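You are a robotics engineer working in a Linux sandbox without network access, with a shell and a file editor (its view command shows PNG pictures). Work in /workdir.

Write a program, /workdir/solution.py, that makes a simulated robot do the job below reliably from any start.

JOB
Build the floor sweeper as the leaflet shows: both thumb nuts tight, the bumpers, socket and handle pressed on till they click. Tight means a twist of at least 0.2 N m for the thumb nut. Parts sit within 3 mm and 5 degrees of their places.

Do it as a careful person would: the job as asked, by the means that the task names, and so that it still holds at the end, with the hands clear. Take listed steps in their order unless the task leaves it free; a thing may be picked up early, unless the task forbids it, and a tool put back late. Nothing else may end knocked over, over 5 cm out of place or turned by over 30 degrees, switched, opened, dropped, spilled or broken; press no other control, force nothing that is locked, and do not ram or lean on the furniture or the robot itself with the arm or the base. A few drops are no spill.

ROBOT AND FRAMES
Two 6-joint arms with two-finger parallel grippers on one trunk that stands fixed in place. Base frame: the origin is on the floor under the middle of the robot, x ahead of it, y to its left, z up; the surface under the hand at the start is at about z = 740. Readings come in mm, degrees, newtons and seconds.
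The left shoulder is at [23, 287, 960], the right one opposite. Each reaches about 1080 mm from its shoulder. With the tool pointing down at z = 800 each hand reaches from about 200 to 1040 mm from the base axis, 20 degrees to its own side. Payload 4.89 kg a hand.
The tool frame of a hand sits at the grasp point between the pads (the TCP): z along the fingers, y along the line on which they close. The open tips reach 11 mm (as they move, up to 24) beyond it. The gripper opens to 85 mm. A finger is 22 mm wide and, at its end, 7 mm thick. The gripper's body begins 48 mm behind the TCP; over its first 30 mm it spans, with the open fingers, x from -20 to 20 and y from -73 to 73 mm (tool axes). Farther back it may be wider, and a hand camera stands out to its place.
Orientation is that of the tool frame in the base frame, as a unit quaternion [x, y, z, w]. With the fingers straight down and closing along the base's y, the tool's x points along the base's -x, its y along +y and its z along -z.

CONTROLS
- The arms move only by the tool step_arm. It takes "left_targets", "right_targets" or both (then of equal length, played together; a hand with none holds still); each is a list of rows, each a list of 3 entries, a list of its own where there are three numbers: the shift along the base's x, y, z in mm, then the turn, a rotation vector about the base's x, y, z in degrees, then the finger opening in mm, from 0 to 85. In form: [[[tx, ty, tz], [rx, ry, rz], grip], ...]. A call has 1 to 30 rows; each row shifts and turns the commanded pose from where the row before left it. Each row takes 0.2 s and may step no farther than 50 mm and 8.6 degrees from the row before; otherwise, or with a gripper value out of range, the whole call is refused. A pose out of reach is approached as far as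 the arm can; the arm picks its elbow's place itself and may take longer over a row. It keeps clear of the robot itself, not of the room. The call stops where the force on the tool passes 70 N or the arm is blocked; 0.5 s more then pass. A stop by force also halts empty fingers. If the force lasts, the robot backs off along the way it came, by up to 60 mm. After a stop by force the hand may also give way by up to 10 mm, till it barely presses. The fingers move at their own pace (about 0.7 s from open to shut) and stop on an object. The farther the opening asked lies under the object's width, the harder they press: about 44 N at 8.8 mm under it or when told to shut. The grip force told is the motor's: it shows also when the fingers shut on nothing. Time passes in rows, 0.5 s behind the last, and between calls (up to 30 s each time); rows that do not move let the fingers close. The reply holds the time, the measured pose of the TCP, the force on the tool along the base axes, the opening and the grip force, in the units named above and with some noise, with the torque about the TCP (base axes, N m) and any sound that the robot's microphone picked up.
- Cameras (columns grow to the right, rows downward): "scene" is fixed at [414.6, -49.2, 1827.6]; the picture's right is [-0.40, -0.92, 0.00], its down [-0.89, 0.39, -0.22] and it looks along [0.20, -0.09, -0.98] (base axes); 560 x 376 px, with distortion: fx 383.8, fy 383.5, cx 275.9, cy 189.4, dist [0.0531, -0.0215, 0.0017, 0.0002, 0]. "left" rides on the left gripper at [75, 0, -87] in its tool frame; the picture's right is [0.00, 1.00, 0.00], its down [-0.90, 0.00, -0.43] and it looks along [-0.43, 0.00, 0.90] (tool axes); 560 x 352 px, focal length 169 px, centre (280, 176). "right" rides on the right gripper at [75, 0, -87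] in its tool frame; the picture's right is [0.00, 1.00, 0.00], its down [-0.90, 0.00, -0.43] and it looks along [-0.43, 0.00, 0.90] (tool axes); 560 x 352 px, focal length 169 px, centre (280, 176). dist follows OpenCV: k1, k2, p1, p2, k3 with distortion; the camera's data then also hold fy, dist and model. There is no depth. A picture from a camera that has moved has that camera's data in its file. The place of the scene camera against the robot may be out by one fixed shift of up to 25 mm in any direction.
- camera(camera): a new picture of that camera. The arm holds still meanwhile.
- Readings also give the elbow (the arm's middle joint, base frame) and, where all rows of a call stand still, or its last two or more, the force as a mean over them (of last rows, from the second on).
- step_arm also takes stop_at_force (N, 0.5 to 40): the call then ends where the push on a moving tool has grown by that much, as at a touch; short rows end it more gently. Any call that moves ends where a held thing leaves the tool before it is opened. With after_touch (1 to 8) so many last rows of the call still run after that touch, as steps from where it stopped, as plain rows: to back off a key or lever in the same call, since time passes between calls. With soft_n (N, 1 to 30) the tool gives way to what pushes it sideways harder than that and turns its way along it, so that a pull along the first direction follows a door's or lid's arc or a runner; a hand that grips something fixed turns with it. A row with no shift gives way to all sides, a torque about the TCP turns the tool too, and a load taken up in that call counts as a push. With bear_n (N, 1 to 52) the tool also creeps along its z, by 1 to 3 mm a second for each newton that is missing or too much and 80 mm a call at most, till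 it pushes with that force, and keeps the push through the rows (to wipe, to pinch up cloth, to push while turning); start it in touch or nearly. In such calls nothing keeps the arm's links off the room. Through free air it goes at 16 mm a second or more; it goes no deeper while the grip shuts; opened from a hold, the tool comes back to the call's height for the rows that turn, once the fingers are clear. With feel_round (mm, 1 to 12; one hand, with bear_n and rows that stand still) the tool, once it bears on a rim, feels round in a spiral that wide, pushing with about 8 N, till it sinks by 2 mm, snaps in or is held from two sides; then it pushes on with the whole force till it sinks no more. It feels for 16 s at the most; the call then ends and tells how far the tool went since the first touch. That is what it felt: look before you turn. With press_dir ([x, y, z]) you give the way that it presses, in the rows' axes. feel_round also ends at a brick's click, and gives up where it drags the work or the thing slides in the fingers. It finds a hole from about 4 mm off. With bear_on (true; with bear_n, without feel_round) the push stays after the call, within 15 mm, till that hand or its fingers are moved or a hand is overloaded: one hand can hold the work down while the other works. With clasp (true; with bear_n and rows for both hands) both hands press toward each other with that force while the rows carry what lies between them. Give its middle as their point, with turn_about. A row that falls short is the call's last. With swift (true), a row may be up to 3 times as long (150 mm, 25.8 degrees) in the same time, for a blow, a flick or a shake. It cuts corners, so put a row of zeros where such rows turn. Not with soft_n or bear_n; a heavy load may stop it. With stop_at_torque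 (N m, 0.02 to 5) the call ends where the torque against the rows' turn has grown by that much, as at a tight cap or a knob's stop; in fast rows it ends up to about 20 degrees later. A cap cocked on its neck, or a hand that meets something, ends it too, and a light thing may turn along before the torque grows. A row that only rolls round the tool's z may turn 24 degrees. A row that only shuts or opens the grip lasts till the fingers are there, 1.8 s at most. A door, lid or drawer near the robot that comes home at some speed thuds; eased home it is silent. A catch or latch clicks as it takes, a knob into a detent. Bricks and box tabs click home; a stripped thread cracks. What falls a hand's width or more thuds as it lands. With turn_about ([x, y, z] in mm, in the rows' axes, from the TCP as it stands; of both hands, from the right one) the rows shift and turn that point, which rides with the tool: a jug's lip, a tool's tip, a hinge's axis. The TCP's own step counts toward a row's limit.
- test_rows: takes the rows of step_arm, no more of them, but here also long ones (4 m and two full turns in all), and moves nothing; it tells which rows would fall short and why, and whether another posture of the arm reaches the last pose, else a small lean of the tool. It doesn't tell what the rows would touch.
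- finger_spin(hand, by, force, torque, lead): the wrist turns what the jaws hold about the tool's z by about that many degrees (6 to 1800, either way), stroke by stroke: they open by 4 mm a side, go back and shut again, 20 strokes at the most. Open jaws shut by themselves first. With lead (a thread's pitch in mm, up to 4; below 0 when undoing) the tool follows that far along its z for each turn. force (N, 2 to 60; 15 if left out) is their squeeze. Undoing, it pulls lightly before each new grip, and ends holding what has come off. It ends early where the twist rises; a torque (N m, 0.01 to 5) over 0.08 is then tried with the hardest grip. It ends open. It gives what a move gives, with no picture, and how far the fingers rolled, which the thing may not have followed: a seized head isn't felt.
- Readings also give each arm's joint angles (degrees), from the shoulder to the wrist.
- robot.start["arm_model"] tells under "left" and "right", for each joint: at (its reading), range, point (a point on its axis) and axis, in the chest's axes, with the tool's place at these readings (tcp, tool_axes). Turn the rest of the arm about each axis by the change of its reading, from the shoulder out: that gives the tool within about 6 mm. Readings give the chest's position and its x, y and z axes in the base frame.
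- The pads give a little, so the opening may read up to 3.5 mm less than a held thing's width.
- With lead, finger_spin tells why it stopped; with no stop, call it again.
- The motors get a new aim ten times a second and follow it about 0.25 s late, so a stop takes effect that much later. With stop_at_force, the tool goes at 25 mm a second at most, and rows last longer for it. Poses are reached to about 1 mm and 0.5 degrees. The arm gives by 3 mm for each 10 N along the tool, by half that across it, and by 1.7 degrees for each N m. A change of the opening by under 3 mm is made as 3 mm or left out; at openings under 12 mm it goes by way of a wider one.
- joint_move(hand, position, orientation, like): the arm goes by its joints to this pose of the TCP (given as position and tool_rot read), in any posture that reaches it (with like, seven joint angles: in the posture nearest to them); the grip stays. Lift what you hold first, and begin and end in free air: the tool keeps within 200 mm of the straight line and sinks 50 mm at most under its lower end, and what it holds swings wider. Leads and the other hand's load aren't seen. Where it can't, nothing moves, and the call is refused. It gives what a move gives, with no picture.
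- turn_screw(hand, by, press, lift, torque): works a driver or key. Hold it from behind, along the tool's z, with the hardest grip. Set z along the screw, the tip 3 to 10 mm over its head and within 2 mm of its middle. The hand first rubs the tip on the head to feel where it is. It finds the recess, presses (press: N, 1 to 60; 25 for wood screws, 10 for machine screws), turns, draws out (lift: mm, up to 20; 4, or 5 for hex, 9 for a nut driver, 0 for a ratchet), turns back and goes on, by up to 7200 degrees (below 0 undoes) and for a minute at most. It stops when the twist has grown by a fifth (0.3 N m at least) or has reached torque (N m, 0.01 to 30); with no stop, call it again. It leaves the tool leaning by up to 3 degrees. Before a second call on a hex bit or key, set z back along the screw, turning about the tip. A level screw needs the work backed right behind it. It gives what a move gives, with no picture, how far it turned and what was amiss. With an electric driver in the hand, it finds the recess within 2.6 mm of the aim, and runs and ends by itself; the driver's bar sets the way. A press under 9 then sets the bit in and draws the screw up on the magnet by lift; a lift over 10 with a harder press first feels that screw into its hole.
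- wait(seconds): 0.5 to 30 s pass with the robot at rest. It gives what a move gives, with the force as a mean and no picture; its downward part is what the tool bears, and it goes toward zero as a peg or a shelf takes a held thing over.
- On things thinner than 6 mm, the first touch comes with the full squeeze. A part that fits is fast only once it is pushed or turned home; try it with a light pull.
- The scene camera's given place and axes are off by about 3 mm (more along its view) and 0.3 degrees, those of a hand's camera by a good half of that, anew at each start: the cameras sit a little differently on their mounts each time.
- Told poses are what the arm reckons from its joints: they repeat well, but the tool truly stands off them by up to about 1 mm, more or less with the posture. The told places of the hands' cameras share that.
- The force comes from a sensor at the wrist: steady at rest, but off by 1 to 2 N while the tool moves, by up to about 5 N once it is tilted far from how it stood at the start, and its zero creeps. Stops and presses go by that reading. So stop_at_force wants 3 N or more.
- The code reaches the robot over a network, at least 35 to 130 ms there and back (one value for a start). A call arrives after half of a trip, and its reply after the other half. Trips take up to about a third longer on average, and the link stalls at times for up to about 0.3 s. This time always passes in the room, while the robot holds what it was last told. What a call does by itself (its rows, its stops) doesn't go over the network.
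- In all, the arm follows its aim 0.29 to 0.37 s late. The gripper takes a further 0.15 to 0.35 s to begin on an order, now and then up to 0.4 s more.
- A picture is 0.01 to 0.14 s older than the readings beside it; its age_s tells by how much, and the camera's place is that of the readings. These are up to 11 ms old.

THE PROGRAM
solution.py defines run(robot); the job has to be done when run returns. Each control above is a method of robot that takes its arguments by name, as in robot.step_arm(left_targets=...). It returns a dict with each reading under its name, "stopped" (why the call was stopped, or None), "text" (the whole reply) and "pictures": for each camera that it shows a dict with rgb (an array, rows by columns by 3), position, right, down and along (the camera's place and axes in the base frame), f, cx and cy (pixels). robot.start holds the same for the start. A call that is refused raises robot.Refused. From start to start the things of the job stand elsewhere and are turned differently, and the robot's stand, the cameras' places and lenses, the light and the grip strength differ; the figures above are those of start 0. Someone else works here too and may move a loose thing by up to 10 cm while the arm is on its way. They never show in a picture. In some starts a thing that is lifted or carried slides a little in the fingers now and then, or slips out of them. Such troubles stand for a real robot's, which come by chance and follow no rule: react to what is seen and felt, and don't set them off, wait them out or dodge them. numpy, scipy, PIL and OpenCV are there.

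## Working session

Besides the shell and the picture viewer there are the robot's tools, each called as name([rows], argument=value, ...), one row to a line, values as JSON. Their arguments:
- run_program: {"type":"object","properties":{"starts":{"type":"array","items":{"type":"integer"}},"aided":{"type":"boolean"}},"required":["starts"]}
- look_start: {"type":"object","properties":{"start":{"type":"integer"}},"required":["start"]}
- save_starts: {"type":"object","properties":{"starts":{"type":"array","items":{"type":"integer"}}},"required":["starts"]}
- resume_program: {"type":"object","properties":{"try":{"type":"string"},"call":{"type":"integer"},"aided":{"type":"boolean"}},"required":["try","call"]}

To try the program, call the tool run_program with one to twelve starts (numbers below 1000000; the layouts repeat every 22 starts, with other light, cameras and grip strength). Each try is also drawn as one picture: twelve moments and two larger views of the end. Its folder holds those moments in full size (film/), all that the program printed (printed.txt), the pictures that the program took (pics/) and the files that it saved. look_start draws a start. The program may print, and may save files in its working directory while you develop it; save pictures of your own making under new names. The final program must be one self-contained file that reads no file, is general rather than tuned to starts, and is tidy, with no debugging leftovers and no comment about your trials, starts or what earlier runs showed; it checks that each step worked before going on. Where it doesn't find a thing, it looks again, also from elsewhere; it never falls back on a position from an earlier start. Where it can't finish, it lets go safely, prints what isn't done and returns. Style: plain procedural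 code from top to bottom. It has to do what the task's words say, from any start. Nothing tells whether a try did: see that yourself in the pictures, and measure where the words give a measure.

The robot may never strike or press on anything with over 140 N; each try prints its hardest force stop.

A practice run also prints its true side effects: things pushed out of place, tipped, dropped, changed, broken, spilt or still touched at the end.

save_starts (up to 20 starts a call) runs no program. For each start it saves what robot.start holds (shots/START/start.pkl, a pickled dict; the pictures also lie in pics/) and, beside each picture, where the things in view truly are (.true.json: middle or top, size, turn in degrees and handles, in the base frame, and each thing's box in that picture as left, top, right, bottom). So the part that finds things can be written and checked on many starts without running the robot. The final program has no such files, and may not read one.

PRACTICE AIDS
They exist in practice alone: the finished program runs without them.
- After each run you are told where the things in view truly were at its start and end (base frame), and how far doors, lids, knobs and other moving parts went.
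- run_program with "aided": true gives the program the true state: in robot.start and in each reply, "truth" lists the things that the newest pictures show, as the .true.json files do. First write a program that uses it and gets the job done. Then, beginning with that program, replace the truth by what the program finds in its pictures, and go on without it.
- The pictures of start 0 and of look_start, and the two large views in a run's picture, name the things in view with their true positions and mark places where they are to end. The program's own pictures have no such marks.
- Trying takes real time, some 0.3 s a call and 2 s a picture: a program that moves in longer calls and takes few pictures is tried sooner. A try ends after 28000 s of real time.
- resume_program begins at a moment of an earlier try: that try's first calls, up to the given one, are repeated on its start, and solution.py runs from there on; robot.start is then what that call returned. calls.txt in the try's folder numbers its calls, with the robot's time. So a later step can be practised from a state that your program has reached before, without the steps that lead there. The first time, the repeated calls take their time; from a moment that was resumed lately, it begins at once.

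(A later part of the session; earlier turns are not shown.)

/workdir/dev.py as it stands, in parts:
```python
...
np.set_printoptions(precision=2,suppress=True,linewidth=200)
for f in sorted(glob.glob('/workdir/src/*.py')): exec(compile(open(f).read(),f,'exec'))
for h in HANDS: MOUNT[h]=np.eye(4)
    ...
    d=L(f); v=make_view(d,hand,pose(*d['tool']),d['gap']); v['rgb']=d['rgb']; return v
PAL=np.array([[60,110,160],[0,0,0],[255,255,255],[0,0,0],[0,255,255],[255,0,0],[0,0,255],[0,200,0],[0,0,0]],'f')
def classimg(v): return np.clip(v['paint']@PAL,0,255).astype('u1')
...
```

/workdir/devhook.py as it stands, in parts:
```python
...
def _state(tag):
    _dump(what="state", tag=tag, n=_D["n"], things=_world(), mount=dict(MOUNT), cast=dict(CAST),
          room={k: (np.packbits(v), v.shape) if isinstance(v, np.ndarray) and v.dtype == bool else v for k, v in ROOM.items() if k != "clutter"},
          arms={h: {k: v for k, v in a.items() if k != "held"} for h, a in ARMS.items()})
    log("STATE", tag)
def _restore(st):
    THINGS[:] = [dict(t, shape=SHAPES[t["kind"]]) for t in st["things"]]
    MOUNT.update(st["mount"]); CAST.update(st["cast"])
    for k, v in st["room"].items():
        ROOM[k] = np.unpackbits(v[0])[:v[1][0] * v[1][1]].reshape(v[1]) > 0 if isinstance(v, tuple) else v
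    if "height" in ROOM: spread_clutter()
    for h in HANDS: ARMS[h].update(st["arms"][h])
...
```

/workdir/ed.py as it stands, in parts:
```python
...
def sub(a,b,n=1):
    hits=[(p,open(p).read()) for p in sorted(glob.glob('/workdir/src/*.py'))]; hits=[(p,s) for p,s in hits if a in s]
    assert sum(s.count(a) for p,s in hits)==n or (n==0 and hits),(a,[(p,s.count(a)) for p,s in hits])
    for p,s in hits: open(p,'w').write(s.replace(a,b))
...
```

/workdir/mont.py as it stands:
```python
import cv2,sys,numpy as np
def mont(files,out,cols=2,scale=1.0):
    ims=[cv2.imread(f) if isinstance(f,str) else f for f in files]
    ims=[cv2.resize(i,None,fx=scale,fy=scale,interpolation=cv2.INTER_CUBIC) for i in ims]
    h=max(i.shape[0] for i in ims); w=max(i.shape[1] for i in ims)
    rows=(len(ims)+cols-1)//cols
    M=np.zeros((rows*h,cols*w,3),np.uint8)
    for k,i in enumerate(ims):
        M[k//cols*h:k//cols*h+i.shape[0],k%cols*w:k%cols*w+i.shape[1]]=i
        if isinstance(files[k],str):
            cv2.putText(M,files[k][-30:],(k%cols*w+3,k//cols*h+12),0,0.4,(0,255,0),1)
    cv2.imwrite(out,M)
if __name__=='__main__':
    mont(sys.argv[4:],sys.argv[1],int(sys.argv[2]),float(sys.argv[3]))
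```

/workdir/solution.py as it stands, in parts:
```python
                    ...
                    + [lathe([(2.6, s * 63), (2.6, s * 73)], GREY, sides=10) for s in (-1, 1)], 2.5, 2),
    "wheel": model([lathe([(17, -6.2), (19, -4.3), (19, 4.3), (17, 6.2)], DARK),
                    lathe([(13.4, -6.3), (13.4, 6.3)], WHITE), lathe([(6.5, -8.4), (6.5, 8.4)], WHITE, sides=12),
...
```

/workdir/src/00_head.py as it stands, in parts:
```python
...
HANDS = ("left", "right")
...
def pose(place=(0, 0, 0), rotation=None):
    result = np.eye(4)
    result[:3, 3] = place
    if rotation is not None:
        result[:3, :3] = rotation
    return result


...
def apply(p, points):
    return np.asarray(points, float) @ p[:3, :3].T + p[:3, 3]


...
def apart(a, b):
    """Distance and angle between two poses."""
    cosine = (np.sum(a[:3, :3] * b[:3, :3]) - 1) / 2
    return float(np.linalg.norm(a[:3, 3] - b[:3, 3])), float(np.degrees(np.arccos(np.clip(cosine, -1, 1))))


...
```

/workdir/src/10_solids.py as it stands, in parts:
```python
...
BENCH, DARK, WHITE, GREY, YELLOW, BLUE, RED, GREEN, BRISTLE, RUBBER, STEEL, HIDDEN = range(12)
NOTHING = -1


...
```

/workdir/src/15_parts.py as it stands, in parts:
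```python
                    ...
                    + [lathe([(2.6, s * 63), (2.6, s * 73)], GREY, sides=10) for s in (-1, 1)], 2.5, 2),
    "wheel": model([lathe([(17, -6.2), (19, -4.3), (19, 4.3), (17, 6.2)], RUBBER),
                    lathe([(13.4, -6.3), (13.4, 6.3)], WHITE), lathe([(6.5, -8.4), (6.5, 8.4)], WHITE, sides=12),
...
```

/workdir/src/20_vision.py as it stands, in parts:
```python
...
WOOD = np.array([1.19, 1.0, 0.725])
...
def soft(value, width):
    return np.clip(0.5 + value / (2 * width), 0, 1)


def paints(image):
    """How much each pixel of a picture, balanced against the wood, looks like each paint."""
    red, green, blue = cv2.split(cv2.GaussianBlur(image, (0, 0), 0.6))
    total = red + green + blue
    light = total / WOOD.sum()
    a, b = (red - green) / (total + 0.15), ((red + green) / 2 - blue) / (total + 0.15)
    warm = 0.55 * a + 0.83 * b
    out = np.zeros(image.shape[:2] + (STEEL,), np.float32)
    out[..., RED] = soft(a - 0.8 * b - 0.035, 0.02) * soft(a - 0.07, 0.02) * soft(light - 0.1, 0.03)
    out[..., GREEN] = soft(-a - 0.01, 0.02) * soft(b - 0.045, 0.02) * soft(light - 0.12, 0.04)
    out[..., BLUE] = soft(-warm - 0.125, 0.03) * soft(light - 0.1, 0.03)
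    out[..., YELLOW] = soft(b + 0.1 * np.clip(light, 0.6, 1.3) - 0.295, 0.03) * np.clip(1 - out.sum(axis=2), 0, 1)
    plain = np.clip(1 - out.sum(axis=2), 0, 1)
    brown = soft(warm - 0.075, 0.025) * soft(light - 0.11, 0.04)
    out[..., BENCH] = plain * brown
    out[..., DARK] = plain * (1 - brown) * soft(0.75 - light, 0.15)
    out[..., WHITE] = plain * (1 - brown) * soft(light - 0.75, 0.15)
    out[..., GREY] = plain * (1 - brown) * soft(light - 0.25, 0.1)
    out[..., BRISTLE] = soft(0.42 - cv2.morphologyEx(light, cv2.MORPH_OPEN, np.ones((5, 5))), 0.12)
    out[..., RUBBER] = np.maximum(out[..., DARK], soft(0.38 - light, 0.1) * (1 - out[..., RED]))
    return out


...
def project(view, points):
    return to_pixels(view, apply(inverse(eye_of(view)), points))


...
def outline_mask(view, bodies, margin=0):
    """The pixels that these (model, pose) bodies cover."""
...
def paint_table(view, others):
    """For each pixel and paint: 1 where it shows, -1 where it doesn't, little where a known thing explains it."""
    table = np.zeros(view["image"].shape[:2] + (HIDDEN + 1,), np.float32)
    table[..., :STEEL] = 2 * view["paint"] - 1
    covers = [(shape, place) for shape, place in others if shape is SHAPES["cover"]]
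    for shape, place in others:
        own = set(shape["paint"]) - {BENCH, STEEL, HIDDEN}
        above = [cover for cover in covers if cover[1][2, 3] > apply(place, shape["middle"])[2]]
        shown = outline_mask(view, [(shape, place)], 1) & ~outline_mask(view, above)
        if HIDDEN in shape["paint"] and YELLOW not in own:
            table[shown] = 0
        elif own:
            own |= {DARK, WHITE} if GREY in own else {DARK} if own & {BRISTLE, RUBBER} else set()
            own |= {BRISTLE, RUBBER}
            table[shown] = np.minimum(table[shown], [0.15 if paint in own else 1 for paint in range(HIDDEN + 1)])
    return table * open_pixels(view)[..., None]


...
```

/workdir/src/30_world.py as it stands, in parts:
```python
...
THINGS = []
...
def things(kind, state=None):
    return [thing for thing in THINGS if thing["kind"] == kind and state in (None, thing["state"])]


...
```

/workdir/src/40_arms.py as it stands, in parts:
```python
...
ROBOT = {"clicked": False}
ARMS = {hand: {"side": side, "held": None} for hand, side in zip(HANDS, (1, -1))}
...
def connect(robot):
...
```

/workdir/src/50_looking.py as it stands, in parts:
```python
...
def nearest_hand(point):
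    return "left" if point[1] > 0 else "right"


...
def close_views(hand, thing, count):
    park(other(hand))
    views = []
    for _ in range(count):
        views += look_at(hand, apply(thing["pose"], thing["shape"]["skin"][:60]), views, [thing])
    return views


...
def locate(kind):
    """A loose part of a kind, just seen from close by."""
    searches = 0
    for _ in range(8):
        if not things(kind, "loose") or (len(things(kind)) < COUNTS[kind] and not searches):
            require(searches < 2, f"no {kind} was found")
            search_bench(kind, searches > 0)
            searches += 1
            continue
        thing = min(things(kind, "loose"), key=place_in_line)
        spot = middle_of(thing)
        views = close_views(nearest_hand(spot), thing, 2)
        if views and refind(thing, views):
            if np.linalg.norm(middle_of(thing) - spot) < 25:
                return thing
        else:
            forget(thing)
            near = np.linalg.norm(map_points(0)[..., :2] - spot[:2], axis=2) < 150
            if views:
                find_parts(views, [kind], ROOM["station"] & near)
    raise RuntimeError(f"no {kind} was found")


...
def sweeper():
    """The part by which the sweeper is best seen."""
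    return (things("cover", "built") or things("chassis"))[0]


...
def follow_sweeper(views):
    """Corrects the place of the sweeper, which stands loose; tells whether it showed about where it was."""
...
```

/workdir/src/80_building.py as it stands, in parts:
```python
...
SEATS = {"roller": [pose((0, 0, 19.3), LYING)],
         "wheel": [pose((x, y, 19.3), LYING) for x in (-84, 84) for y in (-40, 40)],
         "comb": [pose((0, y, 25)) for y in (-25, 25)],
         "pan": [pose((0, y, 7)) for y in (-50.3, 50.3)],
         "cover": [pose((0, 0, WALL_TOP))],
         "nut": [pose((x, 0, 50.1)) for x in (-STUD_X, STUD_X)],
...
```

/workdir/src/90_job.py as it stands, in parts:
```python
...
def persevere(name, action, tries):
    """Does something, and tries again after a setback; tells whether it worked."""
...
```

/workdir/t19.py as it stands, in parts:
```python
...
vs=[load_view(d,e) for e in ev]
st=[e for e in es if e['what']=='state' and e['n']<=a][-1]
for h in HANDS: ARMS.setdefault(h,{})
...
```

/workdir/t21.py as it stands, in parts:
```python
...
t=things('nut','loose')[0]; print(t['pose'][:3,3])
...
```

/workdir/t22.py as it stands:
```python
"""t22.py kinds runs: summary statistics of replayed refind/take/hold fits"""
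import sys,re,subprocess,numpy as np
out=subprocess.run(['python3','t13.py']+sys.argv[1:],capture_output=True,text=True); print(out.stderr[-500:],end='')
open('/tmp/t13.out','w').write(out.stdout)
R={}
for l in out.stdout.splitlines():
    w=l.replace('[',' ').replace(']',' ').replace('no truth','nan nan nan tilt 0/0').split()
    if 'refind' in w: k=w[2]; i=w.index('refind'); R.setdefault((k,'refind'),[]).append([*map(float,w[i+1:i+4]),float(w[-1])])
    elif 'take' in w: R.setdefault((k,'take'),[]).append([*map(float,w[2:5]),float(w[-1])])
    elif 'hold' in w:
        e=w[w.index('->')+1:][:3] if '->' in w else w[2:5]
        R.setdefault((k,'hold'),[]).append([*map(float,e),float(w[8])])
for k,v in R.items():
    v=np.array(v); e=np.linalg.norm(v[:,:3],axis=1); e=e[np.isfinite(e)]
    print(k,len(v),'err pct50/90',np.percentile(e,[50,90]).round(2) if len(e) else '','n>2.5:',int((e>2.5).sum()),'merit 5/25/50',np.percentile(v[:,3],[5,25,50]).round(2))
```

```bash
cd /workdir && cat > /tmp/p.py <<'E'
import sys; sys.path.insert(0,'/workdir')
from ed import *
sub('(17, 6.2)], RUBBER)','(17, 6.2)], DARK)')
sub('cover[1][2, 3] > apply(place, shape["middle"])[2]]','cover[1][2, 3] > apply(place, shape["skin"])[:, 2].mean()]')
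E
python3 /tmp/p.py; sed -i "s/\[0,200,0\],\[0,0,0\]\]/[0,200,0],[0,0,0],[0,0,0]]/" dev.py; python3 t21.py | tail -11 | tr -s ' ' | cut -c1-170; cat t11.py | head -30
```

```text
[578.17 58.55 766.67] -177.1255524412484 0.6896142505597229
[510.21 32.37 796.33] [0.93 0.38 0.03] 0.22748170109718757 1.0 (array([-33.31]), array([-0.23]))
[510.36 32.47 796.35] [0.92 0.38 0.04] 0.21188588653045257 1.0 (array([-41.32]), array([-0.31]))
[array([512. , 34. , 798.6]), array([316., 40., 756.]), array([316., 0., 756.]), array([ 320., -156., 756.]), array([ 316., -130., 756.])] [array([338., -32., 798.]), arr
follow cover [-5.71 -0.13 0.07 0. -0. -0.44] 0.693322331934564
 under [ 0.11 0.49 0.03 0. 0. -0.4 ] 0.6835594330517716
refind nut [510.12 32.48 796.61] [0.92 0.39 0.03] (np.float64(0.23425464689142197), np.float64(0.23425464689142197)) moved 25.149206098281795
False
 cand nut [512. 34. 798.6] [512.15 33.82 793.62] [ 0.97 -0.04 0.22] 0.10609170182721436 0.10609170182721436
follow cover [-9.13 3.25 -0.11 -0. 0. -1.36] 0.8007346730867532
 under [-0.67 -0.04 -0.01 -0. 0. 0.04] 0.6540069157223609
"""true position of held parts in the tool frame, per hold sequence"""
from dev import *
for d in [d for p in sys.argv[1:] for d in sorted(glob.glob('runs/'+p))]:
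    es=build.trace(d); V={e['n']:e for e in es if e['what']=='view'}; seq=[]; out=[]
    for e in es:
        if e['what']=='fit' and e['tag']=='take':
            if seq: out.append(seq)
            seq=[]
        if e['what']=='fit' and e['tag']=='hold':
            v=V[e['views'][0]]; m=apply(e['place'],SHAPES[e['kind']]['middle'])
            ts=[t for t in v['truth'] or [] if NAMES.get(t['name'])==e['kind']]
            if ts:
                t=min(ts,key=lambda t:np.linalg.norm(m-t['centre']))
                seq.append((e['n'],e['kind'],apply(inverse(v['tool']),t['centre']),t['tilt'],-v['tool'][2,:3]))
    for seq in out+[seq]:
        for a,b in zip(seq[:3],seq[1:3]):
            if np.linalg.norm(a[2]-b[2])>1.7: print(d[5:],a[0],b[0],a[1],b[2]-a[2],a[3],b[3],'g',a[4],b[4])
    print(d,len(out)+1)
```

```bash
cd /workdir && cat > /tmp/q.py <<'E'
exec(open('/workdir/t21.py').read().split("for lean in")[0])
for v,T in zip(vs,tb):
    c=project(v,np.array([510,32.5,796.6])).round().astype(int)
    for nm,A in (('RED',v['paint'][...,RED]),('DARK',v['paint'][...,DARK]),('tab',T[...,RUBBER]),('light',v['image'].sum(2)/WOOD.sum())): print(nm,A[c[1]-16:c[1]+17:2,c[0]].round(2))
    print(v['image'][c[1]-16:c[1]+17:4,c[0]].round(2).tolist())
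E
PYTHONPATH=. python3 /tmp/q.py | tail -10 | sed 's/\([0-9]\.[0-9][0-9]\)[0-9]*/\1/g' | tr -s ' '
```

```text
Traceback (most recent call last):
  File "/tmp/q.py", line 1, in <module>
    exec(open('/workdir/t21.py').read().split("for lean in")[0])
    ~~~~^^^^^^^^^^^^^^^^^^^^^^^^^^^^^^^^^^^^^^^^^^^^^^^^^^^^^^^^
  File "<string>", line 1, in <module>
  File "/workdir/dev.py", line 3, in <module>
    import glob,pickle,cv2,numpy as np,sys,time,json
ModuleNotFoundError: No module named 'cv2'
```

```bash
cd /workdir && cp /tmp/q.py q.py; python3 q.py | tail -10 | sed 's/\([0-9]\.[0-9][0-9]\)[0-9]*/\1/g' | tr -s ' '
```

```text
RED [1. 1. 1. 0.28 0. 0. 0. 0. 0. 0. 0. 0. 0. 0. 0. 1. 1. ]
DARK [0. 0. 0. 0.72 1. 1. 1. 1. 1. 1. 1. 1. 1. 1. 1. 0. 0. ]
tab [-1. -1. -1. 0.15 0.15 0.15 0.15 0.15 0.15 0.15 0.15 0.15 0.15 0.15 0.15 -1. -1. ]
light [0.24 0.21 0.18 0.19 0.24 0.31 0.32 0.33 0.35 0.39 0.37 0.4 0.36 0.31 0.33 0.41 0.71]
[[0.43, 0.14, 0.12], [0.23, 0.15, 0.15], [0.23, 0.21, 0.23], [0.28, 0.30, 0.33], [0.31, 0.34, 0.36], [0.33, 0.36, 0.37], [0.33, 0.36, 0.36], [0.31, 0.31, 0.33], [0.98, 0.54, 0.56]]
RED [1. 1. 1. 1. 0.75 0. 0. 0. 0. 0. 0. 0. 0. 0. 0. 0. 1. ]
DARK [0. 0. 0. 0. 0.1 1. 1. 1. 1. 1. 1. 1. 1. 1. 1. 1. 0. ]
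tab [-1. -1. -1. -1. -0.51 0.15 0.15 0.15 0.15 0.15 0.15 0.15 0.15 0.15 0.15 0.15 -1. ]
light [0.33 0.3 0.21 0.12 0.19 0.22 0.19 0.17 0.11 0.26 0.48 0.43 0.4 0.41 0.45 0.47 0.48]
[[0.61, 0.18, 0.17], [0.33, 0.15, 0.12], [0.23, 0.17, 0.17], [0.17, 0.18, 0.18], [0.10, 0.10, 0.09], [0.43, 0.46, 0.49], [0.36, 0.38, 0.40], [0.41, 0.43, 0.44], [0.56, 0.41, 0.43]]
```

```bash
cd /workdir && cat > /tmp/p.py <<'E'
import sys; sys.path.insert(0,'/workdir')
from ed import *
sub('soft(0.38 - light, 0.1) * (1 - out[..., RED]))','plain * soft(0.38 - light, 0.1))')
sub('''            own |= {DARK, WHITE} if GREY in own else {DARK} if own & {BRISTLE, RUBBER} else set()
            own |= {BRISTLE, RUBBER}
''','''            own |= BLACKS | {WHITE} if GREY in own else BLACKS if own & BLACKS else {BRISTLE}
''')
sub('''NOTHING = -1
''','''BLACKS = {DARK, BRISTLE, RUBBER}
NOTHING = -1
''')
sub('''        views = close_views(nearest_hand(spot), thing, 2)
        if views and''','''        views = close_views(nearest_hand(spot), thing, 2)
        if things("chassis", "built") and apart(pose(spot), sweeper()["pose"])[0] < 170:
            follow_sweeper(views)
        if views and''')
E
python3 /tmp/p.py; python3 t21.py | tail -10 | tr -s ' ' | cut -c1-170; cat src/40_arms.py | sed -n 1,117p
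```

```text
[510.16 32.41 796.62] [0.93 0.36 0.02] 0.32778487622102526 1.0 (array([18.71]), array([0.14]))
[513.81 33.73 795.24] [-0.93 -0.37 0.02] 0.28912645099308104 1.0 (array([22.82]), array([0.16]))
[array([512. , 34. , 798.6]), array([316., 40., 756.]), array([316., 0., 756.]), array([ 320., -156., 756.]), array([ 316., -130., 756.])] [array([338., -32., 798.]), arr
follow cover [-5.71 -0.13 0.07 0. -0. -0.44] 0.693322331934564
 under [ 0.11 0.49 0.03 0. 0. -0.4 ] 0.6835594330517716
refind nut [510.15 32.35 796.76] [0.93 0.38 0.03] (np.float64(0.3766893657125008), np.float64(0.3766893657125008)) moved 25.307316102655786
True
 cand nut [512. 34. 798.6] [512.15 33.82 793.62] [ 0.97 -0.04 0.22] 0.17616900033594773 0.17616900033594773
follow cover [-9.13 3.25 -0.11 -0. 0. -1.36] 0.8007346730867532
 under [-0.67 -0.04 -0.01 -0. 0. 0.04] 0.6540069157223609
# ---------------------------------------------------------------- the arms

ROBOT = {"clicked": False}
ARMS = {hand: {"side": side, "held": None} for hand, side in zip(HANDS, (1, -1))}
DOWN = np.diag([-1.0, 1.0, -1.0])
CAMERA = np.array([75.0, 0.0, -87.0])
UPPER_ARM, FOREARM, WRIST_ASIDE, WRIST_LINK, WRIST_TO_TCP = 425.0, 392.2, 134.0, 100.0, 242.1
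HAND_BALLS = np.array([[84, 0, -101, 31], [50, 0, -120, 22], [0, 0, -105, 41], [0, 0, -145, 43],
                       [0, 0, -190, 45], [0, 0, -242, 50], [0, 0, -275, 48]], float)
ROLL_LIMIT = 168
SETBACKS = (RuntimeError, ValueError, IndexError)


def other(hand):
    return HANDS[1 - HANDS.index(hand)]


def require(condition, trouble):
    if not condition:
        raise RuntimeError(trouble)


def call(control, **arguments):
    try:
        return getattr(ROBOT["link"], control)(**arguments)
    except ROBOT["link"].Refused as refusal:
        raise RuntimeError(f"a call was refused: {refusal}") from refusal


def take_readings(reply):
    ROBOT["clicked"] |= any(sound in str(reply.get("heard")) for sound in ("click", "snap"))
    for hand, arm in ARMS.items():
        arm["tool"] = pose(reply[f"{hand}_position"], Rotation.from_quat(reply[f"{hand}_tool_rot"]).as_matrix())
        arm["gap"] = float(np.clip(reply[f"{hand}_finger_gap"], 0, 85))
        arm["force"] = np.array(reply[f"{hand}_force"], float)
        if "aim" not in arm or np.any(np.greater(apart(arm["aim"], arm["tool"]), (1.3, 0.6))):
            arm["aim"] = arm["tool"]
    for hand, arm in ARMS.items():
        if arm["held"]:
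            arm["held"]["pose"] = arm["tool"] @ arm["hold"]
            if arm["gap"] < arm["width"] / 3:
                give_up_hold(hand)
    return reply


def give_up_hold(hand):
    """Notes that the fingers are empty; the part is expected on the bench under them."""
    thing, ARMS[hand]["held"] = ARMS[hand]["held"], None
    spot = middle_of(thing)
    thing["pose"] = shifted(thing["pose"], Z * (ROOM["bench"] + support_height(spot) + 12 - spot[2]))
    thing["astray"] = True
    raise RuntimeError(f"the {thing['kind']} is no longer in the fingers")


def wrist_axes(hand, places, alongs):
    """The wrist point, the normal of the arm's plane and the direction of the wrist link."""
    arm = ARMS[hand]
    wrist = places - WRIST_TO_TCP * alongs
    out = wrist - arm["base"]
    swing = np.arctan2(out[:, 1], out[:, 0]) + arm["side"] * np.arcsin(
        WRIST_ASIDE / np.maximum(np.hypot(out[:, 0], out[:, 1]), WRIST_ASIDE))
    normal = np.column_stack([-np.sin(swing), np.cos(swing), np.zeros(len(swing))])
    return wrist, normal, np.cross(alongs, normal)


def roll_of(hand, tools):
    link = wrist_axes(hand, tools[:, :3, 3], tools[:, :3, 2])[2]
    return np.degrees(np.arctan2(-np.sum(link * tools[:, :3, 1], axis=1), -np.sum(link * tools[:, :3, 0], axis=1)))


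def posture(hand, tools):
    """For each tool pose, how much reach the arm has to spare, and balls (x, y, z, radius) that cover it."""
    arm = ARMS[hand]
    wrist, normal, link = wrist_axes(hand, tools[:, :3, 3], tools[:, :3, 2])
    knuckle, inward = wrist - WRIST_LINK * unit(link), -arm["side"] * normal
    end = knuckle - (WRIST_ASIDE - 7) * inward
    span = np.linalg.norm(end - arm["base"], axis=1, keepdims=True)
    line = (end - arm["base"]) / span
    ahead = np.minimum((span ** 2 + UPPER_ARM ** 2 - FOREARM ** 2) / (2 * span), UPPER_ARM)
    elbow = arm["base"] + ahead * line + np.sqrt(UPPER_ARM ** 2 - ahead ** 2) * np.cross(line, normal)
    centres = [tools[:, :3, :3] @ ball[:3] + tools[:, :3, 3] for ball in HAND_BALLS]
    centres += [wrist + (knuckle - wrist) * k for k in (0.38, 0.7, 1, 1.25)]
    centres += [knuckle + (end - knuckle) * k for k in (0.3, 0.6, 1.2)]
    forearm = [end + (elbow - end) * k / 6 for k in range(7)]
    centres += forearm + [elbow + 131 * inward + (arm["base"] - elbow) * k / 5 for k in range(6)]
    radii = np.concatenate([HAND_BALLS[:, 3], [48] * 7, [55] * 7, [75] * 6])
    balls = np.dstack([np.stack(centres, axis=1), np.tile(radii, (len(tools), 1))])
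    folded = np.linalg.norm(balls[:, :3, None, :3] - balls[:, None, -13:, :3], axis=3).min(axis=(1, 2)) < 115
    awkward = folded | (span[:, 0] < 230) | (np.linalg.norm(link, axis=1) < 0.35)
    awkward |= (np.abs(roll_of(hand, tools)) > ROLL_LIMIT) | (tools[:, 2, 2] > -0.15)
    return np.where(awkward, -100.0, UPPER_ARM + FOREARM - 12 - span[:, 0]), balls


def between(hand, start, goal, fractions):
    """Tool poses on a straight line; the wrist rolls the way round that its range allows."""
    fractions = np.asarray(fractions, float)[:, None]
    tools = np.tile(np.eye(4), (len(fractions), 1, 1))
    tools[:, :3, 3] = start[:3, 3] + fractions * (goal[:3, 3] - start[:3, 3])
    lean = turn_of(turn_onto(start[:3, 2], goal[:3, 2]))
    tools[:, :3, 2] = Rotation.from_rotvec(fractions * lean, degrees=True).apply(start[:3, 2].copy())
    first, last = np.radians(roll_of(hand, np.array([start, goal])))
    roll = first + fractions * (last - first)
    link = unit(wrist_axes(hand, tools[:, :3, 3], tools[:, :3, 2])[2])
    tools[:, :3, 0] = np.sin(roll) * np.cross(tools[:, :3, 2], link) - np.cos(roll) * link
    tools[:, :3, 1] = np.cross(tools[:, :3, 2], tools[:, :3, 0])
    if abs(last - first) < 1 and apart(start, goal)[1] < 30:
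        turns = Rotation.from_rotvec(fractions * offset_of(goal, start)[3:], degrees=True)
        tools[:, :3, :3] = turns.as_matrix() @ start[:3, :3]
    return tools


def way_length(hand, start, goal):
    """The length of a move in mm, a degree of turn counting as 6."""
    tools = between(hand, start, goal, np.linspace(0, 1, 13))
    return 12 * max(max(far, 6 * turned) for far, turned in map(apart, tools[:-1], tools[1:]))
```

```bash
cd /workdir && cat > q.py <<'E'
exec(open('/workdir/t21.py').read().split("for lean in")[0])
for v,T in zip(vs,tb):
    c=project(v,np.array([510,32.5,796.6])).round().astype(int)
    print(T[c[1],c[0]],[(t['kind'],apply(t['pose'],t['shape']['skin'])[:,2].mean().round()) for t in THINGS if outline_mask(v,[(t['shape'],t['pose'])],1)[c[1],c[0]]])
E
python3 q.py | tail -2; grep -n "def paint_table" -A18 src/20_vision.py
```

```text
[-1.    1.   -1.    1.   -1.   -1.   -1.   -1.    0.15  1.    0.    0.  ] [('chassis', np.float64(752.0)), ('cover', np.float64(776.0)), ('pan', np.float64(755.0))]
[-1.    1.   -1.   -1.   -1.   -1.   -1.   -1.    0.15  1.    0.    0.  ] [('cover', np.float64(776.0)), ('roller', np.float64(759.0))]
245:def paint_table(view, others):
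246-    """For each pixel and paint: 1 where it shows, -1 where it doesn't, little where a known thing explains it."""
247-    table = np.zeros(view["image"].shape[:2] + (HIDDEN + 1,), np.float32)
248-    table[..., :STEEL] = 2 * view["paint"] - 1
249-    covers = [(shape, place) for shape, place in others if shape is SHAPES["cover"]]
250-    for shape, place in others:
251-        own = set(shape["paint"]) - {BENCH, STEEL, HIDDEN}
252-        above = [cover for cover in covers if cover[1][2, 3] > apply(place, shape["skin"])[:, 2].mean()]
253-        shown = outline_mask(view, [(shape, place)], 1) & ~outline_mask(view, above)
254-        if HIDDEN in shape["paint"] and YELLOW not in own:
255-            table[shown] = 0
256-        elif own:
257-            own |= BLACKS | {WHITE} if GREY in own else BLACKS if own & BLACKS else {BRISTLE}
258-            table[shown] = np.minimum(table[shown], [0.15 if paint in own else 1 for paint in range(HIDDEN + 1)])
259-    return table * open_pixels(view)[..., None]
260-
261-
262-def paint_score(views, tables, shape, places, count):
263-    """For each pose, how much of the model's visible skin lies on pixels of its own paint."""
```

```bash
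cd /workdir && cat > /tmp/p.py <<'E'
import sys; sys.path.insert(0,'/workdir')
from ed import *
sub('''    out[..., RUBBER] = np.maximum(out[..., DARK], plain * soft(0.38 - light, 0.1))
''','''    mirrors_red = out[..., RED] * soft(0.33 - red, 0.06)
    out[..., RUBBER] = np.maximum(out[..., DARK], plain * soft(0.38 - light, 0.1) + mirrors_red)
''')
E
python3 /tmp/p.py; python3 t21.py | tail -10 | tr -s ' ' | cut -c1-170;  python3 t22.py nut,handle,bumper '020_start5*' '020_start6[013466]' '020_start[78]*'; sed -n 135,166p src/40_arms.py; sed -n 199,240p src/40_arms.py; sed -n 253,340p src/40_arms.py
```

```text
[513.75 33.73 796.3 ] [-0.93 -0.38 0. ] 0.4737800697836247 0.9832214765100671 (array([57.13]), array([0.39]))
[array([512. , 34. , 798.6]), array([316., 40., 756.]), array([316., 0., 756.]), array([ 320., -156., 756.]), array([ 316., -130., 756.])] [array([338., -32., 798.]), arr
follow cover [-5.7 -0.13 0.08 0. -0. -0.44] 0.6912378726019002
 under [ 0.11 0.49 0.03 0. 0. -0.4 ] 0.6838886975194279
refind nut [510.11 32.26 795.95] [0.92 0.38 0. ] (np.float64(0.6244254637654157), np.float64(0.673857615204826)) moved 25.163777335724625
True
 cand nut [512. 34. 798.6] [515.64 34.2 792.06] [ 0.34 -0.12 -0.93] 0.20822536598070812 0.20822536598070812
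found nut [515.64 34.2 792.06] [ 0.34 -0.12 -0.93] 0.20822536598070812
follow cover [-9.13 3.25 -0.11 -0. 0. -1.36] 0.8022994360683752
 under [-0.68 -0.02 -0.01 -0. 0. 0.04] 0.6552326723539217
('nut', 'refind') 26 err pct50/90 [0.85 1.54] n>2.5: 2 merit 5/25/50 [0.69 0.87 0.98]
('nut', 'take') 25 err pct50/90 [0.79 1.33] n>2.5: 1 merit 5/25/50 [0.53 0.81 0.88]
('nut', 'hold') 65 err pct50/90 [0.86 1.62] n>2.5: 3 merit 5/25/50 [0.62 0.83 0.87]
('bumper', 'refind') 22 err pct50/90 [0.66 1.07] n>2.5: 2 merit 5/25/50 [0.29 0.9  0.98]
('bumper', 'take') 20 err pct50/90 [0.56 1.  ] n>2.5: 0 merit 5/25/50 [0.58 0.65 0.68]
('bumper', 'hold') 60 err pct50/90 [0.74 1.32] n>2.5: 0 merit 5/25/50 [0.32 0.53 0.64]
('handle', 'refind') 24 err pct50/90  n>2.5: 0 merit 5/25/50 [0.37 0.67 0.74]
('handle', 'take') 9 err pct50/90  n>2.5: 0 merit 5/25/50 [0.59 0.68 0.71]
('handle', 'hold') 28 err pct50/90  n>2.5: 0 merit 5/25/50 [0.72 0.77 0.81]
    return room.reshape(points.shape[:-1])


def carried(tools, points):
    return np.einsum("nij,kj->nki", tools[:, :3, :3], points) + tools[:, None, :3, 3]


def room_between_hands(tools, gap, there_gap):
    """The room between two hands, for poses of the one in the tool frame of the other."""
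    mine, theirs = fingers_model(round(gap)), fingers_model(round(there_gap))
    tips = mine["hull"][mine["hull"][:, 2] > tip_of(gap) - 22]
    points = carried(tools, np.vstack([mine["corners"], tips[::3]]))
    back = carried(inverse(tools), theirs["corners"])
    balls, radii = carried(tools, HAND_BALLS[:4, :3]), HAND_BALLS[:4, 3]
    return np.min([distance_to(theirs, points.reshape(-1, 3)).reshape(len(tools), -1).min(axis=1),
                   np.min(np.linalg.norm(points[:, :, None] - HAND_BALLS[:4, :3], axis=3) - radii, axis=(1, 2)) - 5,
                   np.min(np.linalg.norm(back[:, :, None] - HAND_BALLS[:4, :3], axis=3) - radii, axis=(1, 2)) - 5,
                   np.min(np.linalg.norm(balls[:, :, None] - HAND_BALLS[:4, :3], axis=3) - radii - radii[:, None],
                          axis=(1, 2)) - 12], axis=0)


def room_between(hand, tools, gap, there, there_gap):
    """For each tool pose, the room between this arm and the other one, with its tool there."""
    balls, theirs = posture(hand, tools)[1], posture(other(hand), there[None])[1][0]
    far = np.linalg.norm(balls[:, :, None, :3] - theirs[:, :3], axis=3) - balls[:, :, None, 3] - theirs[:, 3]
    room = np.min([far.min(axis=(1, 2)) - 12,
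                   np.min(np.linalg.norm(balls[:, 4:, :3] - there[:3, 3], axis=2) - balls[:, 4:, 3], axis=1) - 70,
                   np.min(np.linalg.norm(theirs[4:, :3] - tools[:, None, :3, 3], axis=2) - theirs[4:, 3], axis=1) - 70],
                  axis=0)
    return np.minimum(room, room_between_hands(inverse(there) @ tools, gap, there_gap)) if room.min() < 220 else room


        rows = [[step[:3].tolist(), step[3:].tolist(), arm["grip"]] for step in steps]
        arm["aim"] = batch[-1]
        reply = take_readings(call("step_arm", **{f"{hand}_targets": rows}, **options))
        if reply["stopped"]:
            break
    return reply


def glide(hand, goals, grip=None):
    """Moves along straight legs, easing into and out of each one."""
    tools, start = [], ARMS[hand]["aim"]
    for goal in goals:
        steps = np.linspace(0, 1, 3 + int(way_length(hand, start, goal) / 30))[1:]
        tools.extend(between(hand, start, goal, steps ** 2 * (3 - 2 * steps)))
        start = goal
    stopped = send(hand, tools, grip)["stopped"]
    require(not stopped, f"a move was stopped: {stopped}")


def feel(hand, goal, force, step=5.0):
    """Moves slowly and stops at a touch; tells whether the way was free."""
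    start = ARMS[hand]["aim"]
    steps = np.linspace(0, 1, 2 + int(way_length(hand, start, goal) / step))[1:]
    return send(hand, between(hand, start, goal, steps), stop_at_force=force)["stopped"] is None


def settle(hand, goal):
    """Moves to a near pose and trims what the joints' friction leaves over."""
    arm = ARMS[hand]
    glide(hand, [goal])
    for _ in range(2):
        error = offset_of(arm["tool"], goal)
        if np.linalg.norm(error[:3]) < 0.5 and np.linalg.norm(error[3:]) < 0.25:
            break
        arm["aim"] = nudged(goal, error * (1 if np.linalg.norm(error[:3]) > 1.3 else 0.5))
        send(hand, [goal] * 2)


def set_fingers(hand, opening):
    send(hand, [ARMS[hand]["aim"]] * 3, opening)


def raised(hand, tool, height):
    """A pose lifted till the fingers and their load are that high, and drawn in as far as the reach demands."""
    arm = ARMS[hand]
    low = tool[2, 3] - 25
    if arm["held"]:
        low = min(low, apply(tool @ arm["hold"], arm["held"]["shape"]["corners"])[:, 2].min())
    tool = shifted(tool, Z * max(0, ROOM["bench"] + height - low))
    spare = posture(hand, tool[None])[0][0]
    return shifted(tool, unit((tool[:3, 3] - arm["base"]) * [1, 1, 0]) * min(0, 1.3 * spare - 3) * (spare != -100))


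def leg_is_free(hand, a, b, gaps, ends, wanted):
    """Whether a straight leg has the room wanted; near the (pose, room) ends of the whole way it needs less."""
    tools, need = between(hand, a, b, np.linspace(0, 1, 2 + int(way_length(hand, a, b) / wanted / 0.7))[1:]), wanted
    for end, room in ends:
        gone = np.linalg.norm(tools[:, :3, 3] - end[:3, 3], axis=1)
        need = np.minimum(need, max(room, -5) - 2 + np.maximum(0, gone - 40) * wanted / 150)
    return all(np.all(clearance(hand, tools, gap, laden=True) >= need) for gap in gaps)


def route(hand, goal, gap):
    """Corners of a free way to a pose, or None: over the top if that is free, else grown from both its ends."""
    start, gaps = ARMS[hand]["aim"], {round(gap), round(ARMS[hand]["gap"])}
    ends = [(end, min(clearance(hand, end[None], g, laden=True)[0] for g in gaps)) for end in (start, goal)]
    for height in [0] * (apart(start, goal)[0] < 90) + [70, 110, 170, 250, 330]:
        corners = [start, raised(hand, start, height), raised(hand, goal, height), goal]
        if all(leg_is_free(hand, a, b, gaps, ends, 24) for a, b in zip(corners, corners[1:])):
            log("route", hand, 0, height)
            return [b for a, b in zip(corners, corners[1:]) if b is goal or max(apart(a, b)) > 0.5]
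    ways = ([[start]], [[goal]])
    for attempt in range(1200 * (ends[1][1] > -7)):
        side = int(len(ways[1]) < len(ways[0]))
        way, size = ways[side][RANDOM.integers(len(ways[side]))], RANDOM.uniform(0.1, 1)
        corner = nudged(way[-1], size * RANDOM.normal([-40, 0, 40, 0, 0, 0], [80, 80, 40, 12, 12, 30]))
        corner, wanted = raised(hand, corner, RANDOM.uniform(0, 330) * size), max(6.0, 18 - attempt / 30)
        if corner[2, 3] < ROOM["bench"] + 500 and leg_is_free(hand, way[-1], corner, gaps, ends, wanted):
            ways[side].append(way + [corner])
            forth, back = ways[0][-1], ways[1][-1]
            if leg_is_free(hand, forth[-1], back[-1], gaps, ends, wanted):
                log("route", hand, attempt + 1, len(forth), len(back))
                return forth[1:] + back[::-1]
    log("NO ROUTE", hand, start[:3, 3], goal[:3, 3], [room for _, room in ends])
    return None


def travel(hand, goal, grip=None):
    """Goes to a pose by a free way; tells whether it got there."""
    arm = ARMS[hand]
    corners = route(hand, goal, arm["gap"] if grip is None else grip)
    if corners is None and grip is not None and arm["gap"] > grip + 5:
        set_fingers(hand, grip)
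        corners = route(hand, goal, grip)
    if corners is None:
        return False
    glide(hand, corners, grip)
    if 1.3 < apart(arm["tool"], goal)[0] < 12:
        glide(hand, [goal])
    return apart(arm["tool"], goal)[0] < 3


def parked(hand):
    return pose([400, ARMS[hand]["side"] * 560, ROOM["bench"] + 350], DOWN)


def park(hand):
    return apart(ARMS[hand]["tool"], parked(hand))[0] < 70 or travel(hand, parked(hand))


def snap(hand):
    picture = call("camera", camera=hand)["pictures"][hand]
    return make_view(picture, hand, ARMS[hand]["tool"], ARMS[hand]["gap"])


def connect(robot):
    ROBOT["link"] = robot
    take_readings(robot.start)
    for hand, arm in ARMS.items():
        arm["base"] = np.add(robot.start["chest position"], robot.start["arm_model"][hand]["point"][0])
        arm["grip"] = 85.0
        MOUNT[hand] = np.eye(4)
```

```bash
cd /workdir && cat e7.py; sed -n 1,200p build.py | grep -n "def _restore" -A14; grep STATE runs/020_start62/log.txt | tail -3;  grep STATE runs/020_start56/log.txt | tail -3; sed -n '562,566p' runs/020_start62/calls.txt | cut -c1-100
```

```text
def devrun(robot):
    connect(robot); _restore(_ST)
    for h in HANDS: ARMS[h]["aim"] = ARMS[h]["tool"]
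    while things("wheel","loose") and persevere("wheel", functools.partial(add_part, "wheel"), 6): _state("wheel")
[452 1002s] STATE cover
[513 1260s] STATE nut
[1520 3551s] STATE end
[176 474s] STATE wheel
[222 583s] STATE wheel
[1179 2826s] STATE end
562 1377.9 s step_arm
563 1380.4 s step_arm
564 1387.2 s step_arm
565 1390.3 s step_arm
566 1392.1 s step_arm
```

```bash
cd /workdir && cat build.py
```

```text
"""build.py final | dev [extra.py] [run_dir call]"""
import sys,glob,re,pickle,base64,zlib,ast
src=''.join(open(f).read() for f in sorted(glob.glob('/workdir/src/*.py'))).rstrip()+'\n'
def trace(d):
    f=open(d+'/trace.pkl','rb'); out=[]
    while True:
        try: out.append(pickle.load(f))
        except Exception: return out
def strip(src):
    lines=src.split('\n'); drop=set()
    for n in ast.walk(ast.parse(src)):
        if isinstance(n,ast.Expr) and isinstance(n.value,ast.Call) and getattr(n.value.func,'id','') in('log','mark','_state'):
            drop|=set(range(n.lineno-1,n.end_lineno))
    return '\n'.join(l for i,l in enumerate(lines) if i not in drop)
if __name__=='__main__':
    a=sys.argv[1:]
    if a[0]=='final': src=strip(src)
    else:
        src='import os\nos.environ["OPENBLAS_NUM_THREADS"]="1"\n'+src+open('/workdir/devhook.py').read()
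        if len(a)>2:
            st=[e for e in trace(glob.glob('/workdir/runs/'+a[2]+'*')[0]) if e['what']=='state' and e['n']==int(a[3])][-1]
            src+='\nimport base64,zlib\n_ST=_pk.loads(zlib.decompress(base64.b64decode(%r)))\n'%base64.b64encode(zlib.compress(pickle.dumps(st)))
        if len(a)>1: src+='\n'+open(a[1]).read()
    compile(src,'s','exec'); open('/workdir/solution.py','w').write(src); print(len(src.split('\n')),'lines')
```

```bash
cd /workdir && cat > e7.py <<'E'
def _go(limit=99):
    left = [kind for kind, seats in SEATS.items() for _ in seats[len(things(kind, "built")):]][:limit]
    while left and persevere(left[0], functools.partial(add_part, left[0]), 10):
        _state(left[0]); ROBOT["clicked"] = False; del left[0]
    print("left", left)
def _begin(robot):
    connect(robot); _restore(_ST)
    for h in HANDS: ARMS[h]["aim"] = ARMS[h]["tool"]; ARMS[h]["grip"] = ARMS[h]["gap"]
E
cat e7.py > e9.py; cat >> e9.py <<'E'
def devrun(robot):
    _begin(robot); _go(1)
E
python3 build.py dev e9.py 020_start62 513; grep -n "def _restore" -A10 devhook.py
```

```text
2241 lines
23:def _restore(st):
24-    THINGS[:] = [dict(t, shape=SHAPES[t["kind"]]) for t in st["things"]]
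25-    MOUNT.update(st["mount"]); CAST.update(st["cast"])
26-    for k, v in st["room"].items():
27-        ROOM[k] = np.unpackbits(v[0])[:v[1][0] * v[1][1]].reshape(v[1]) > 0 if isinstance(v, tuple) else v
28-    if "height" in ROOM: spread_clutter()
29-    for h in HANDS: ARMS[h].update(st["arms"][h])
30-class _Link:
31-    def __init__(s, r): s.r = r; s.start = r.start; s.Refused = r.Refused
32-    def __getattr__(s, name):
33-        def f(**k):
```

resume_program(try="020_start62", call=563, aided=true)

```text
start 62: the program ran to its end; ended at 1931 s after 173 calls; force stops 0; side effects: none; picture: runs/021_start62/film.png
truly, at the start (base frame, mm): sweeper chassis middle [586.0, 54.0, 768.0], turned -175.0 degrees; brush roller middle [545.0, -161.0, 758.0], turned 82.0 degrees; drive wheel middle [609.0, -325.0, 754.0], turned 35.0 degrees; drive wheel middle [952.0, -312.0, 754.0], turned 27.0 degrees; drive wheel middle [653.0, -174.0, 766.0], turned -175.0 degrees; drive wheel middle [745.0, -340.0, 754.0], turned 53.0 degrees; brush comb middle [695.0, -201.0, 761.0], turned -90.0 degrees; dust pan middle [801.0, 311.0, 756.0], turned -73.0 degrees; brush comb middle [742.0, -201.0, 761.0], turned -90.0 degrees; dust pan middle [876.0, 366.0, 756.0], turned 91.0 degrees; sweeper cover middle [611.0, 299.0, 757.0], turned 28.0 degrees; thumb nut middle [951.0, 325.0, 747.0], turned -136.0 degrees; corner bumper middle [820.0, 165.0, 755.0], turned -180.0 degrees; thumb nut middle [830.0, 13.0, 755.0], turned -73.0 degrees; corner bumper middle [752.0, 43.0, 747.0], turned -142.0 degrees; handle socket middle [887.0, 197.0, 752.0], turned -179.0 degrees
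truly, at the end (base frame, mm): sweeper chassis middle [579.0, 59.0, 768.0], turned -178.0 degrees; sweeper cover middle [580.0, 58.0, 783.0], turned 2.0 degrees; thumb nut middle [493.0, 55.0, 790.0], turned -53.0 degrees; corner bumper middle [820.0, 165.0, 755.0], turned -180.0 degrees; thumb nut middle [664.0, 62.0, 790.0], turned -39.0 degrees; corner bumper middle [752.0, 43.0, 747.0], turned -142.0 degrees; handle socket middle [887.0, 197.0, 752.0], turned -179.0 degrees; telescopic handle middle [862.0, -268.0, 853.0], turned -90.0 degrees; sweeper parts holder middle [820.0, 93.0, 750.0], turned -90.0 degrees; sweeper parts holder middle [750.0, -201.0, 756.0], turned -90.0 degrees; sweeper leaflet middle [1017.0, 57.0, 873.0], turned -92.0 degrees
left []
calls 173 clock 1931.0 real 2898 cpu 46
```

```bash
cd /workdir && ls runs | tail -2 && W=150 ./lg 021_start62 | grep -v follow | grep -v under | tail -30
```

```text
020_start87
021_start62
[6 1402s] refind nut [952.4 328.31 765.49] [0.81 0.55 0.21] (0.00 0.00) moved 17.12
[6 1402s] NO ROUTE left [978.43 334.66 791.28] [ 977.4 334.6 1100. ] (19.41 -178.21)
[37 1486s] refind nut [1111.75 514.18 753.57] [-0.92 0.22 -0.33] (0.15 0.15) moved 29.67
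[37 1486s] NO ROUTE left [1030.85 504.89 832.42] [1030.7 505.3 1100. ] (30.00 -139.51)
[114 1658s] refind nut [509.68 32.52 796.03] [ 0.92 0.4 -0. ] (0.45 0.50) moved 2.13
[116 1667s] take nut [ 0.2 0.22 -0.03 0.04 -0.11 -0.08] 0.52
[124 1677s] hold nut [-0.5 0.02 0.1 0. -1.87 0.14] 0.53 0.63 0 True
[124 1677s] placing left inf None
[124 1677s] handover 13 [ 560.36 -114. 848.34] [ 0.33 -0.31 -0.89] [-0.32 0.84 -0.44]
[126 1684s] hold nut [-0.15 0.05 0.29 -0. -0.96 0.15] 0.66 0.68 0 True
[129 1694s] take nut [-0.05 0.37 0.07 0.02 0. -0.01] 0.61
[136 1703s] hold nut [-0.13 0.07 0.38 0.16 3.13 -0. ] 0.61 0.74 0 True
[136 1703s] placing right 0.20 0.00
[140 1721s] hold nut [-0.04 -0.02 0.14 0.19 -0.06 -0.01] 0.69 0.69 0 False
[143 1725s] hold nut [-0.32 0.07 0.08 0.17 -0.34 -0.01] 0.72 0.78 0 True
[147 1731s] lowered nut [0. 0.] [-0.2 0.36 6.69 0.16 -0.21 0.14] 0 [ 0.3 -0.7 0.4]
[153 1748s] touch cover 0.24 [-0.22 -0.14 -0.97]
[172 1930s] touch nut -0.44 [ 0. 0. -1.]
[173 1931s] STATE nut
[173 1931s] STATE end
```

```bash
cd /workdir && sed -i "s/^st=\[e for e in es if e\['what'\]=='state' and e\['n'\]<=a\]\[-1\]/st=([e for e in es if e['what']=='state'][:1]+[e for e in es if e['what']=='state' and e['n']<=a])[-1]/" t19.py; P=510,33,797 python3 t19.py 021_start62 7 33 nut | tr -s ' ' | cut -c1-200; cat devhook.py | sed -n 30,70p
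```

```text
 cand nut [512. 34. 798.6] [509.92 33.5 798.65] [0.96 0.24 0.11] 0.15361187364501588 0.15361187364501588
 cand nut [1108. 546. 756.] [1109.85 544.67 755.84] [-0.42 0.1 -0.9 ] 0.3406012074836413 0.3406012074836413
 cand nut [1108. 630. 756.] [1120.71 631.34 742.78] [0.78 0.03 0.63] 0.30203003959724956 0.0
 cand nut [1108. 614. 756.] [1111.82 624.35 754.6 ] [-0.74 0.15 -0.66] 0.21242851276749736 0.0
 cand nut [ 312. -356. 756.] [ 303.07 -348.68 758.87] [0.21 0.75 0.63] 0.08000084030801476 0.0
 cand nut [312. 408. 756.] [284.06 394.6 764.03] [-0.56 -0.55 0.62] 0.011753891517773027 0.0
 cand nut [1106. 450. 756.] [1122.89 459.31 744.53] [-0.85 0.02 -0.52] 0.24576020529449258 0.0
 cand nut [1108. 504. 756.] [1107.88 502.66 759.8 ] [ 0.67 -0.01 0.75] 0.27083116110079924 0.27083116110079924
 cand nut [462. 124. 756.] [466.6 117.31 742.63] [ 1. -0.03 -0.09] 0.17955263290058304 0.17955263290058304
 cand nut [314. 438. 756.] [295.39 420.15 773.76] [-0.58 0.48 0.66] 0.00534589851182164 0.0
 cand bumper [752. 44. 756.] [753.72 44.65 749.87] [ 0.46 -0.5 0.74] 0.830788497861049 0.830788497861049
 cand bumper [822. 166. 756.] [820.07 165.63 761.05] [ 0.54 -0.37 0.76] 0.7568184612487316 0.7568184612487316
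 cand bumper [ 618. -418. 756.] [ 628.61 -417.71 770.35] [ 0.02 -1. 0.09] 0.35314782207349255 0.0
 cand bumper [600. 12. 798.6] [594.93 15.52 774.98] [-0.08 0.95 0.31] 0.2574375287395562 0.2574375287395562
 cand bumper [558. 102. 798.6] [565.3 104.99 774.87] [0.11 0.99 0.09] 0.2920902272845581 0.2920902272845581
 cand bumper [588. 102. 798.6] [580.63 104.7 776.54] [0.08 1. 0.05] 0.2505720378681319 0.2505720378681319
 cand bumper [570. 12. 798.6] [569.71 13.37 771.82] [ 0.02 -1. 0.06] 0.3637610822113498 0.3637610822113498
 cand bumper [ 616. -470. 756.] [ 630.52 -465.34 766.18] [ 0.04 0.99 -0.1 ] 0.3307727059907917 0.0
 cand bumper [ 616. -516. 756.] [ 628.92 -507.42 769.29] [-0.14 -0.96 0.23] 0.3672353041102722 0.0
 cand bumper [1090. 650. 756.] [1084.91 651.19 745.83] [-0.08 -0.84 0.54] 0.04407182491814531 0.04407182491814531
 cand bumper [664. 64. 798.6] [663.94 62.74 788.16] [0.71 0.59 0.39] 0.10019195212738036 0.10019195212738036
found bumper [753.72 44.65 749.87] [ 0.46 -0.5 0.74] 0.830788497861049
found bumper [820.07 165.63 761.05] [ 0.54 -0.37 0.76] 0.7568184612487316
found nut [1109.85 544.67 755.84] [-0.42 0.1 -0.9 ] 0.3406012074836413
[(512, 34), (1108, 546), (1108, 630), (1108, 614), (312, -356), (312, 408), (1106, 450), (1108, 504)]
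[1, 6, 0]
[510.42 33.35 796.65] [0.96 0.23 0.14] 0.18894656770194315 1.0
class _Link:
    def __init__(s, r): s.r = r; s.start = r.start; s.Refused = r.Refused
    def __getattr__(s, name):
        def f(**k):
            _D["n"] += 1
            r = getattr(s.r, name)(**k)
            _D["clock"] = r.get("clock", _D["clock"]); _D["last"] = r
            if r.get("truth"): _D["truth"] = r["truth"]
            if name != "camera":
                h = k.get("hand") or ("left" if "left_targets" in k else "right")
                rows = k.get(h + "_targets", [])
                opt = {a: b for a, b in k.items() if not a.endswith("targets")}
                log("   .", name[:4], h, len(rows), rows[-1][2] if rows else "", opt or "", "p", r.get(h + "_position"), "F", r.get(h + "_force"), "T", r.get(h + "_wrist_torque"),
                    "gap", r.get(h + "_finger_gap"), r.get(h + "_finger_force"),
                    " | ".join(l[:260] for l in r["text"].split("\n") if not l.startswith(("left", "right", "clock", "chest"))).replace("the force on the tool changed by as much as was asked; the commanded pose now lies on the row's line, as far along as", "TOUCH"))
            return r
        return f
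_mv = make_view
def make_view(picture, hand, tool, gap):
    v = _mv(picture, hand, tool, gap); v["n"] = _D["n"]
    _dump(what="view", n=_D["n"], hand=hand, tool=tool, gap=gap, picture={k: x for k, x in picture.items() if k != "rgb"}, things=_world(), mount=dict(MOUNT), cast=dict(CAST), truth=_D.get("truth"))
    log("   . view", hand)
    return v
def mark(tag, views, kind, place):
    _dump(what="fit", tag=tag, n=_D["n"], views=[v["n"] for v in views], kind=kind, place=place, things=_world(), mount=dict(MOUNT))
_run = globals().get("run")
def run(robot):
    try:
        (globals().get("devrun") or _run)(_Link(robot))
    except Exception:
        log(_tb.format_exc()); print(_tb.format_exc()[-700:])
    _state("end")
    print("calls", _D["n"], "clock", _D["clock"], "real", round(_tm.time() - _D["t0"]), "cpu", round(_tm.process_time()))
```

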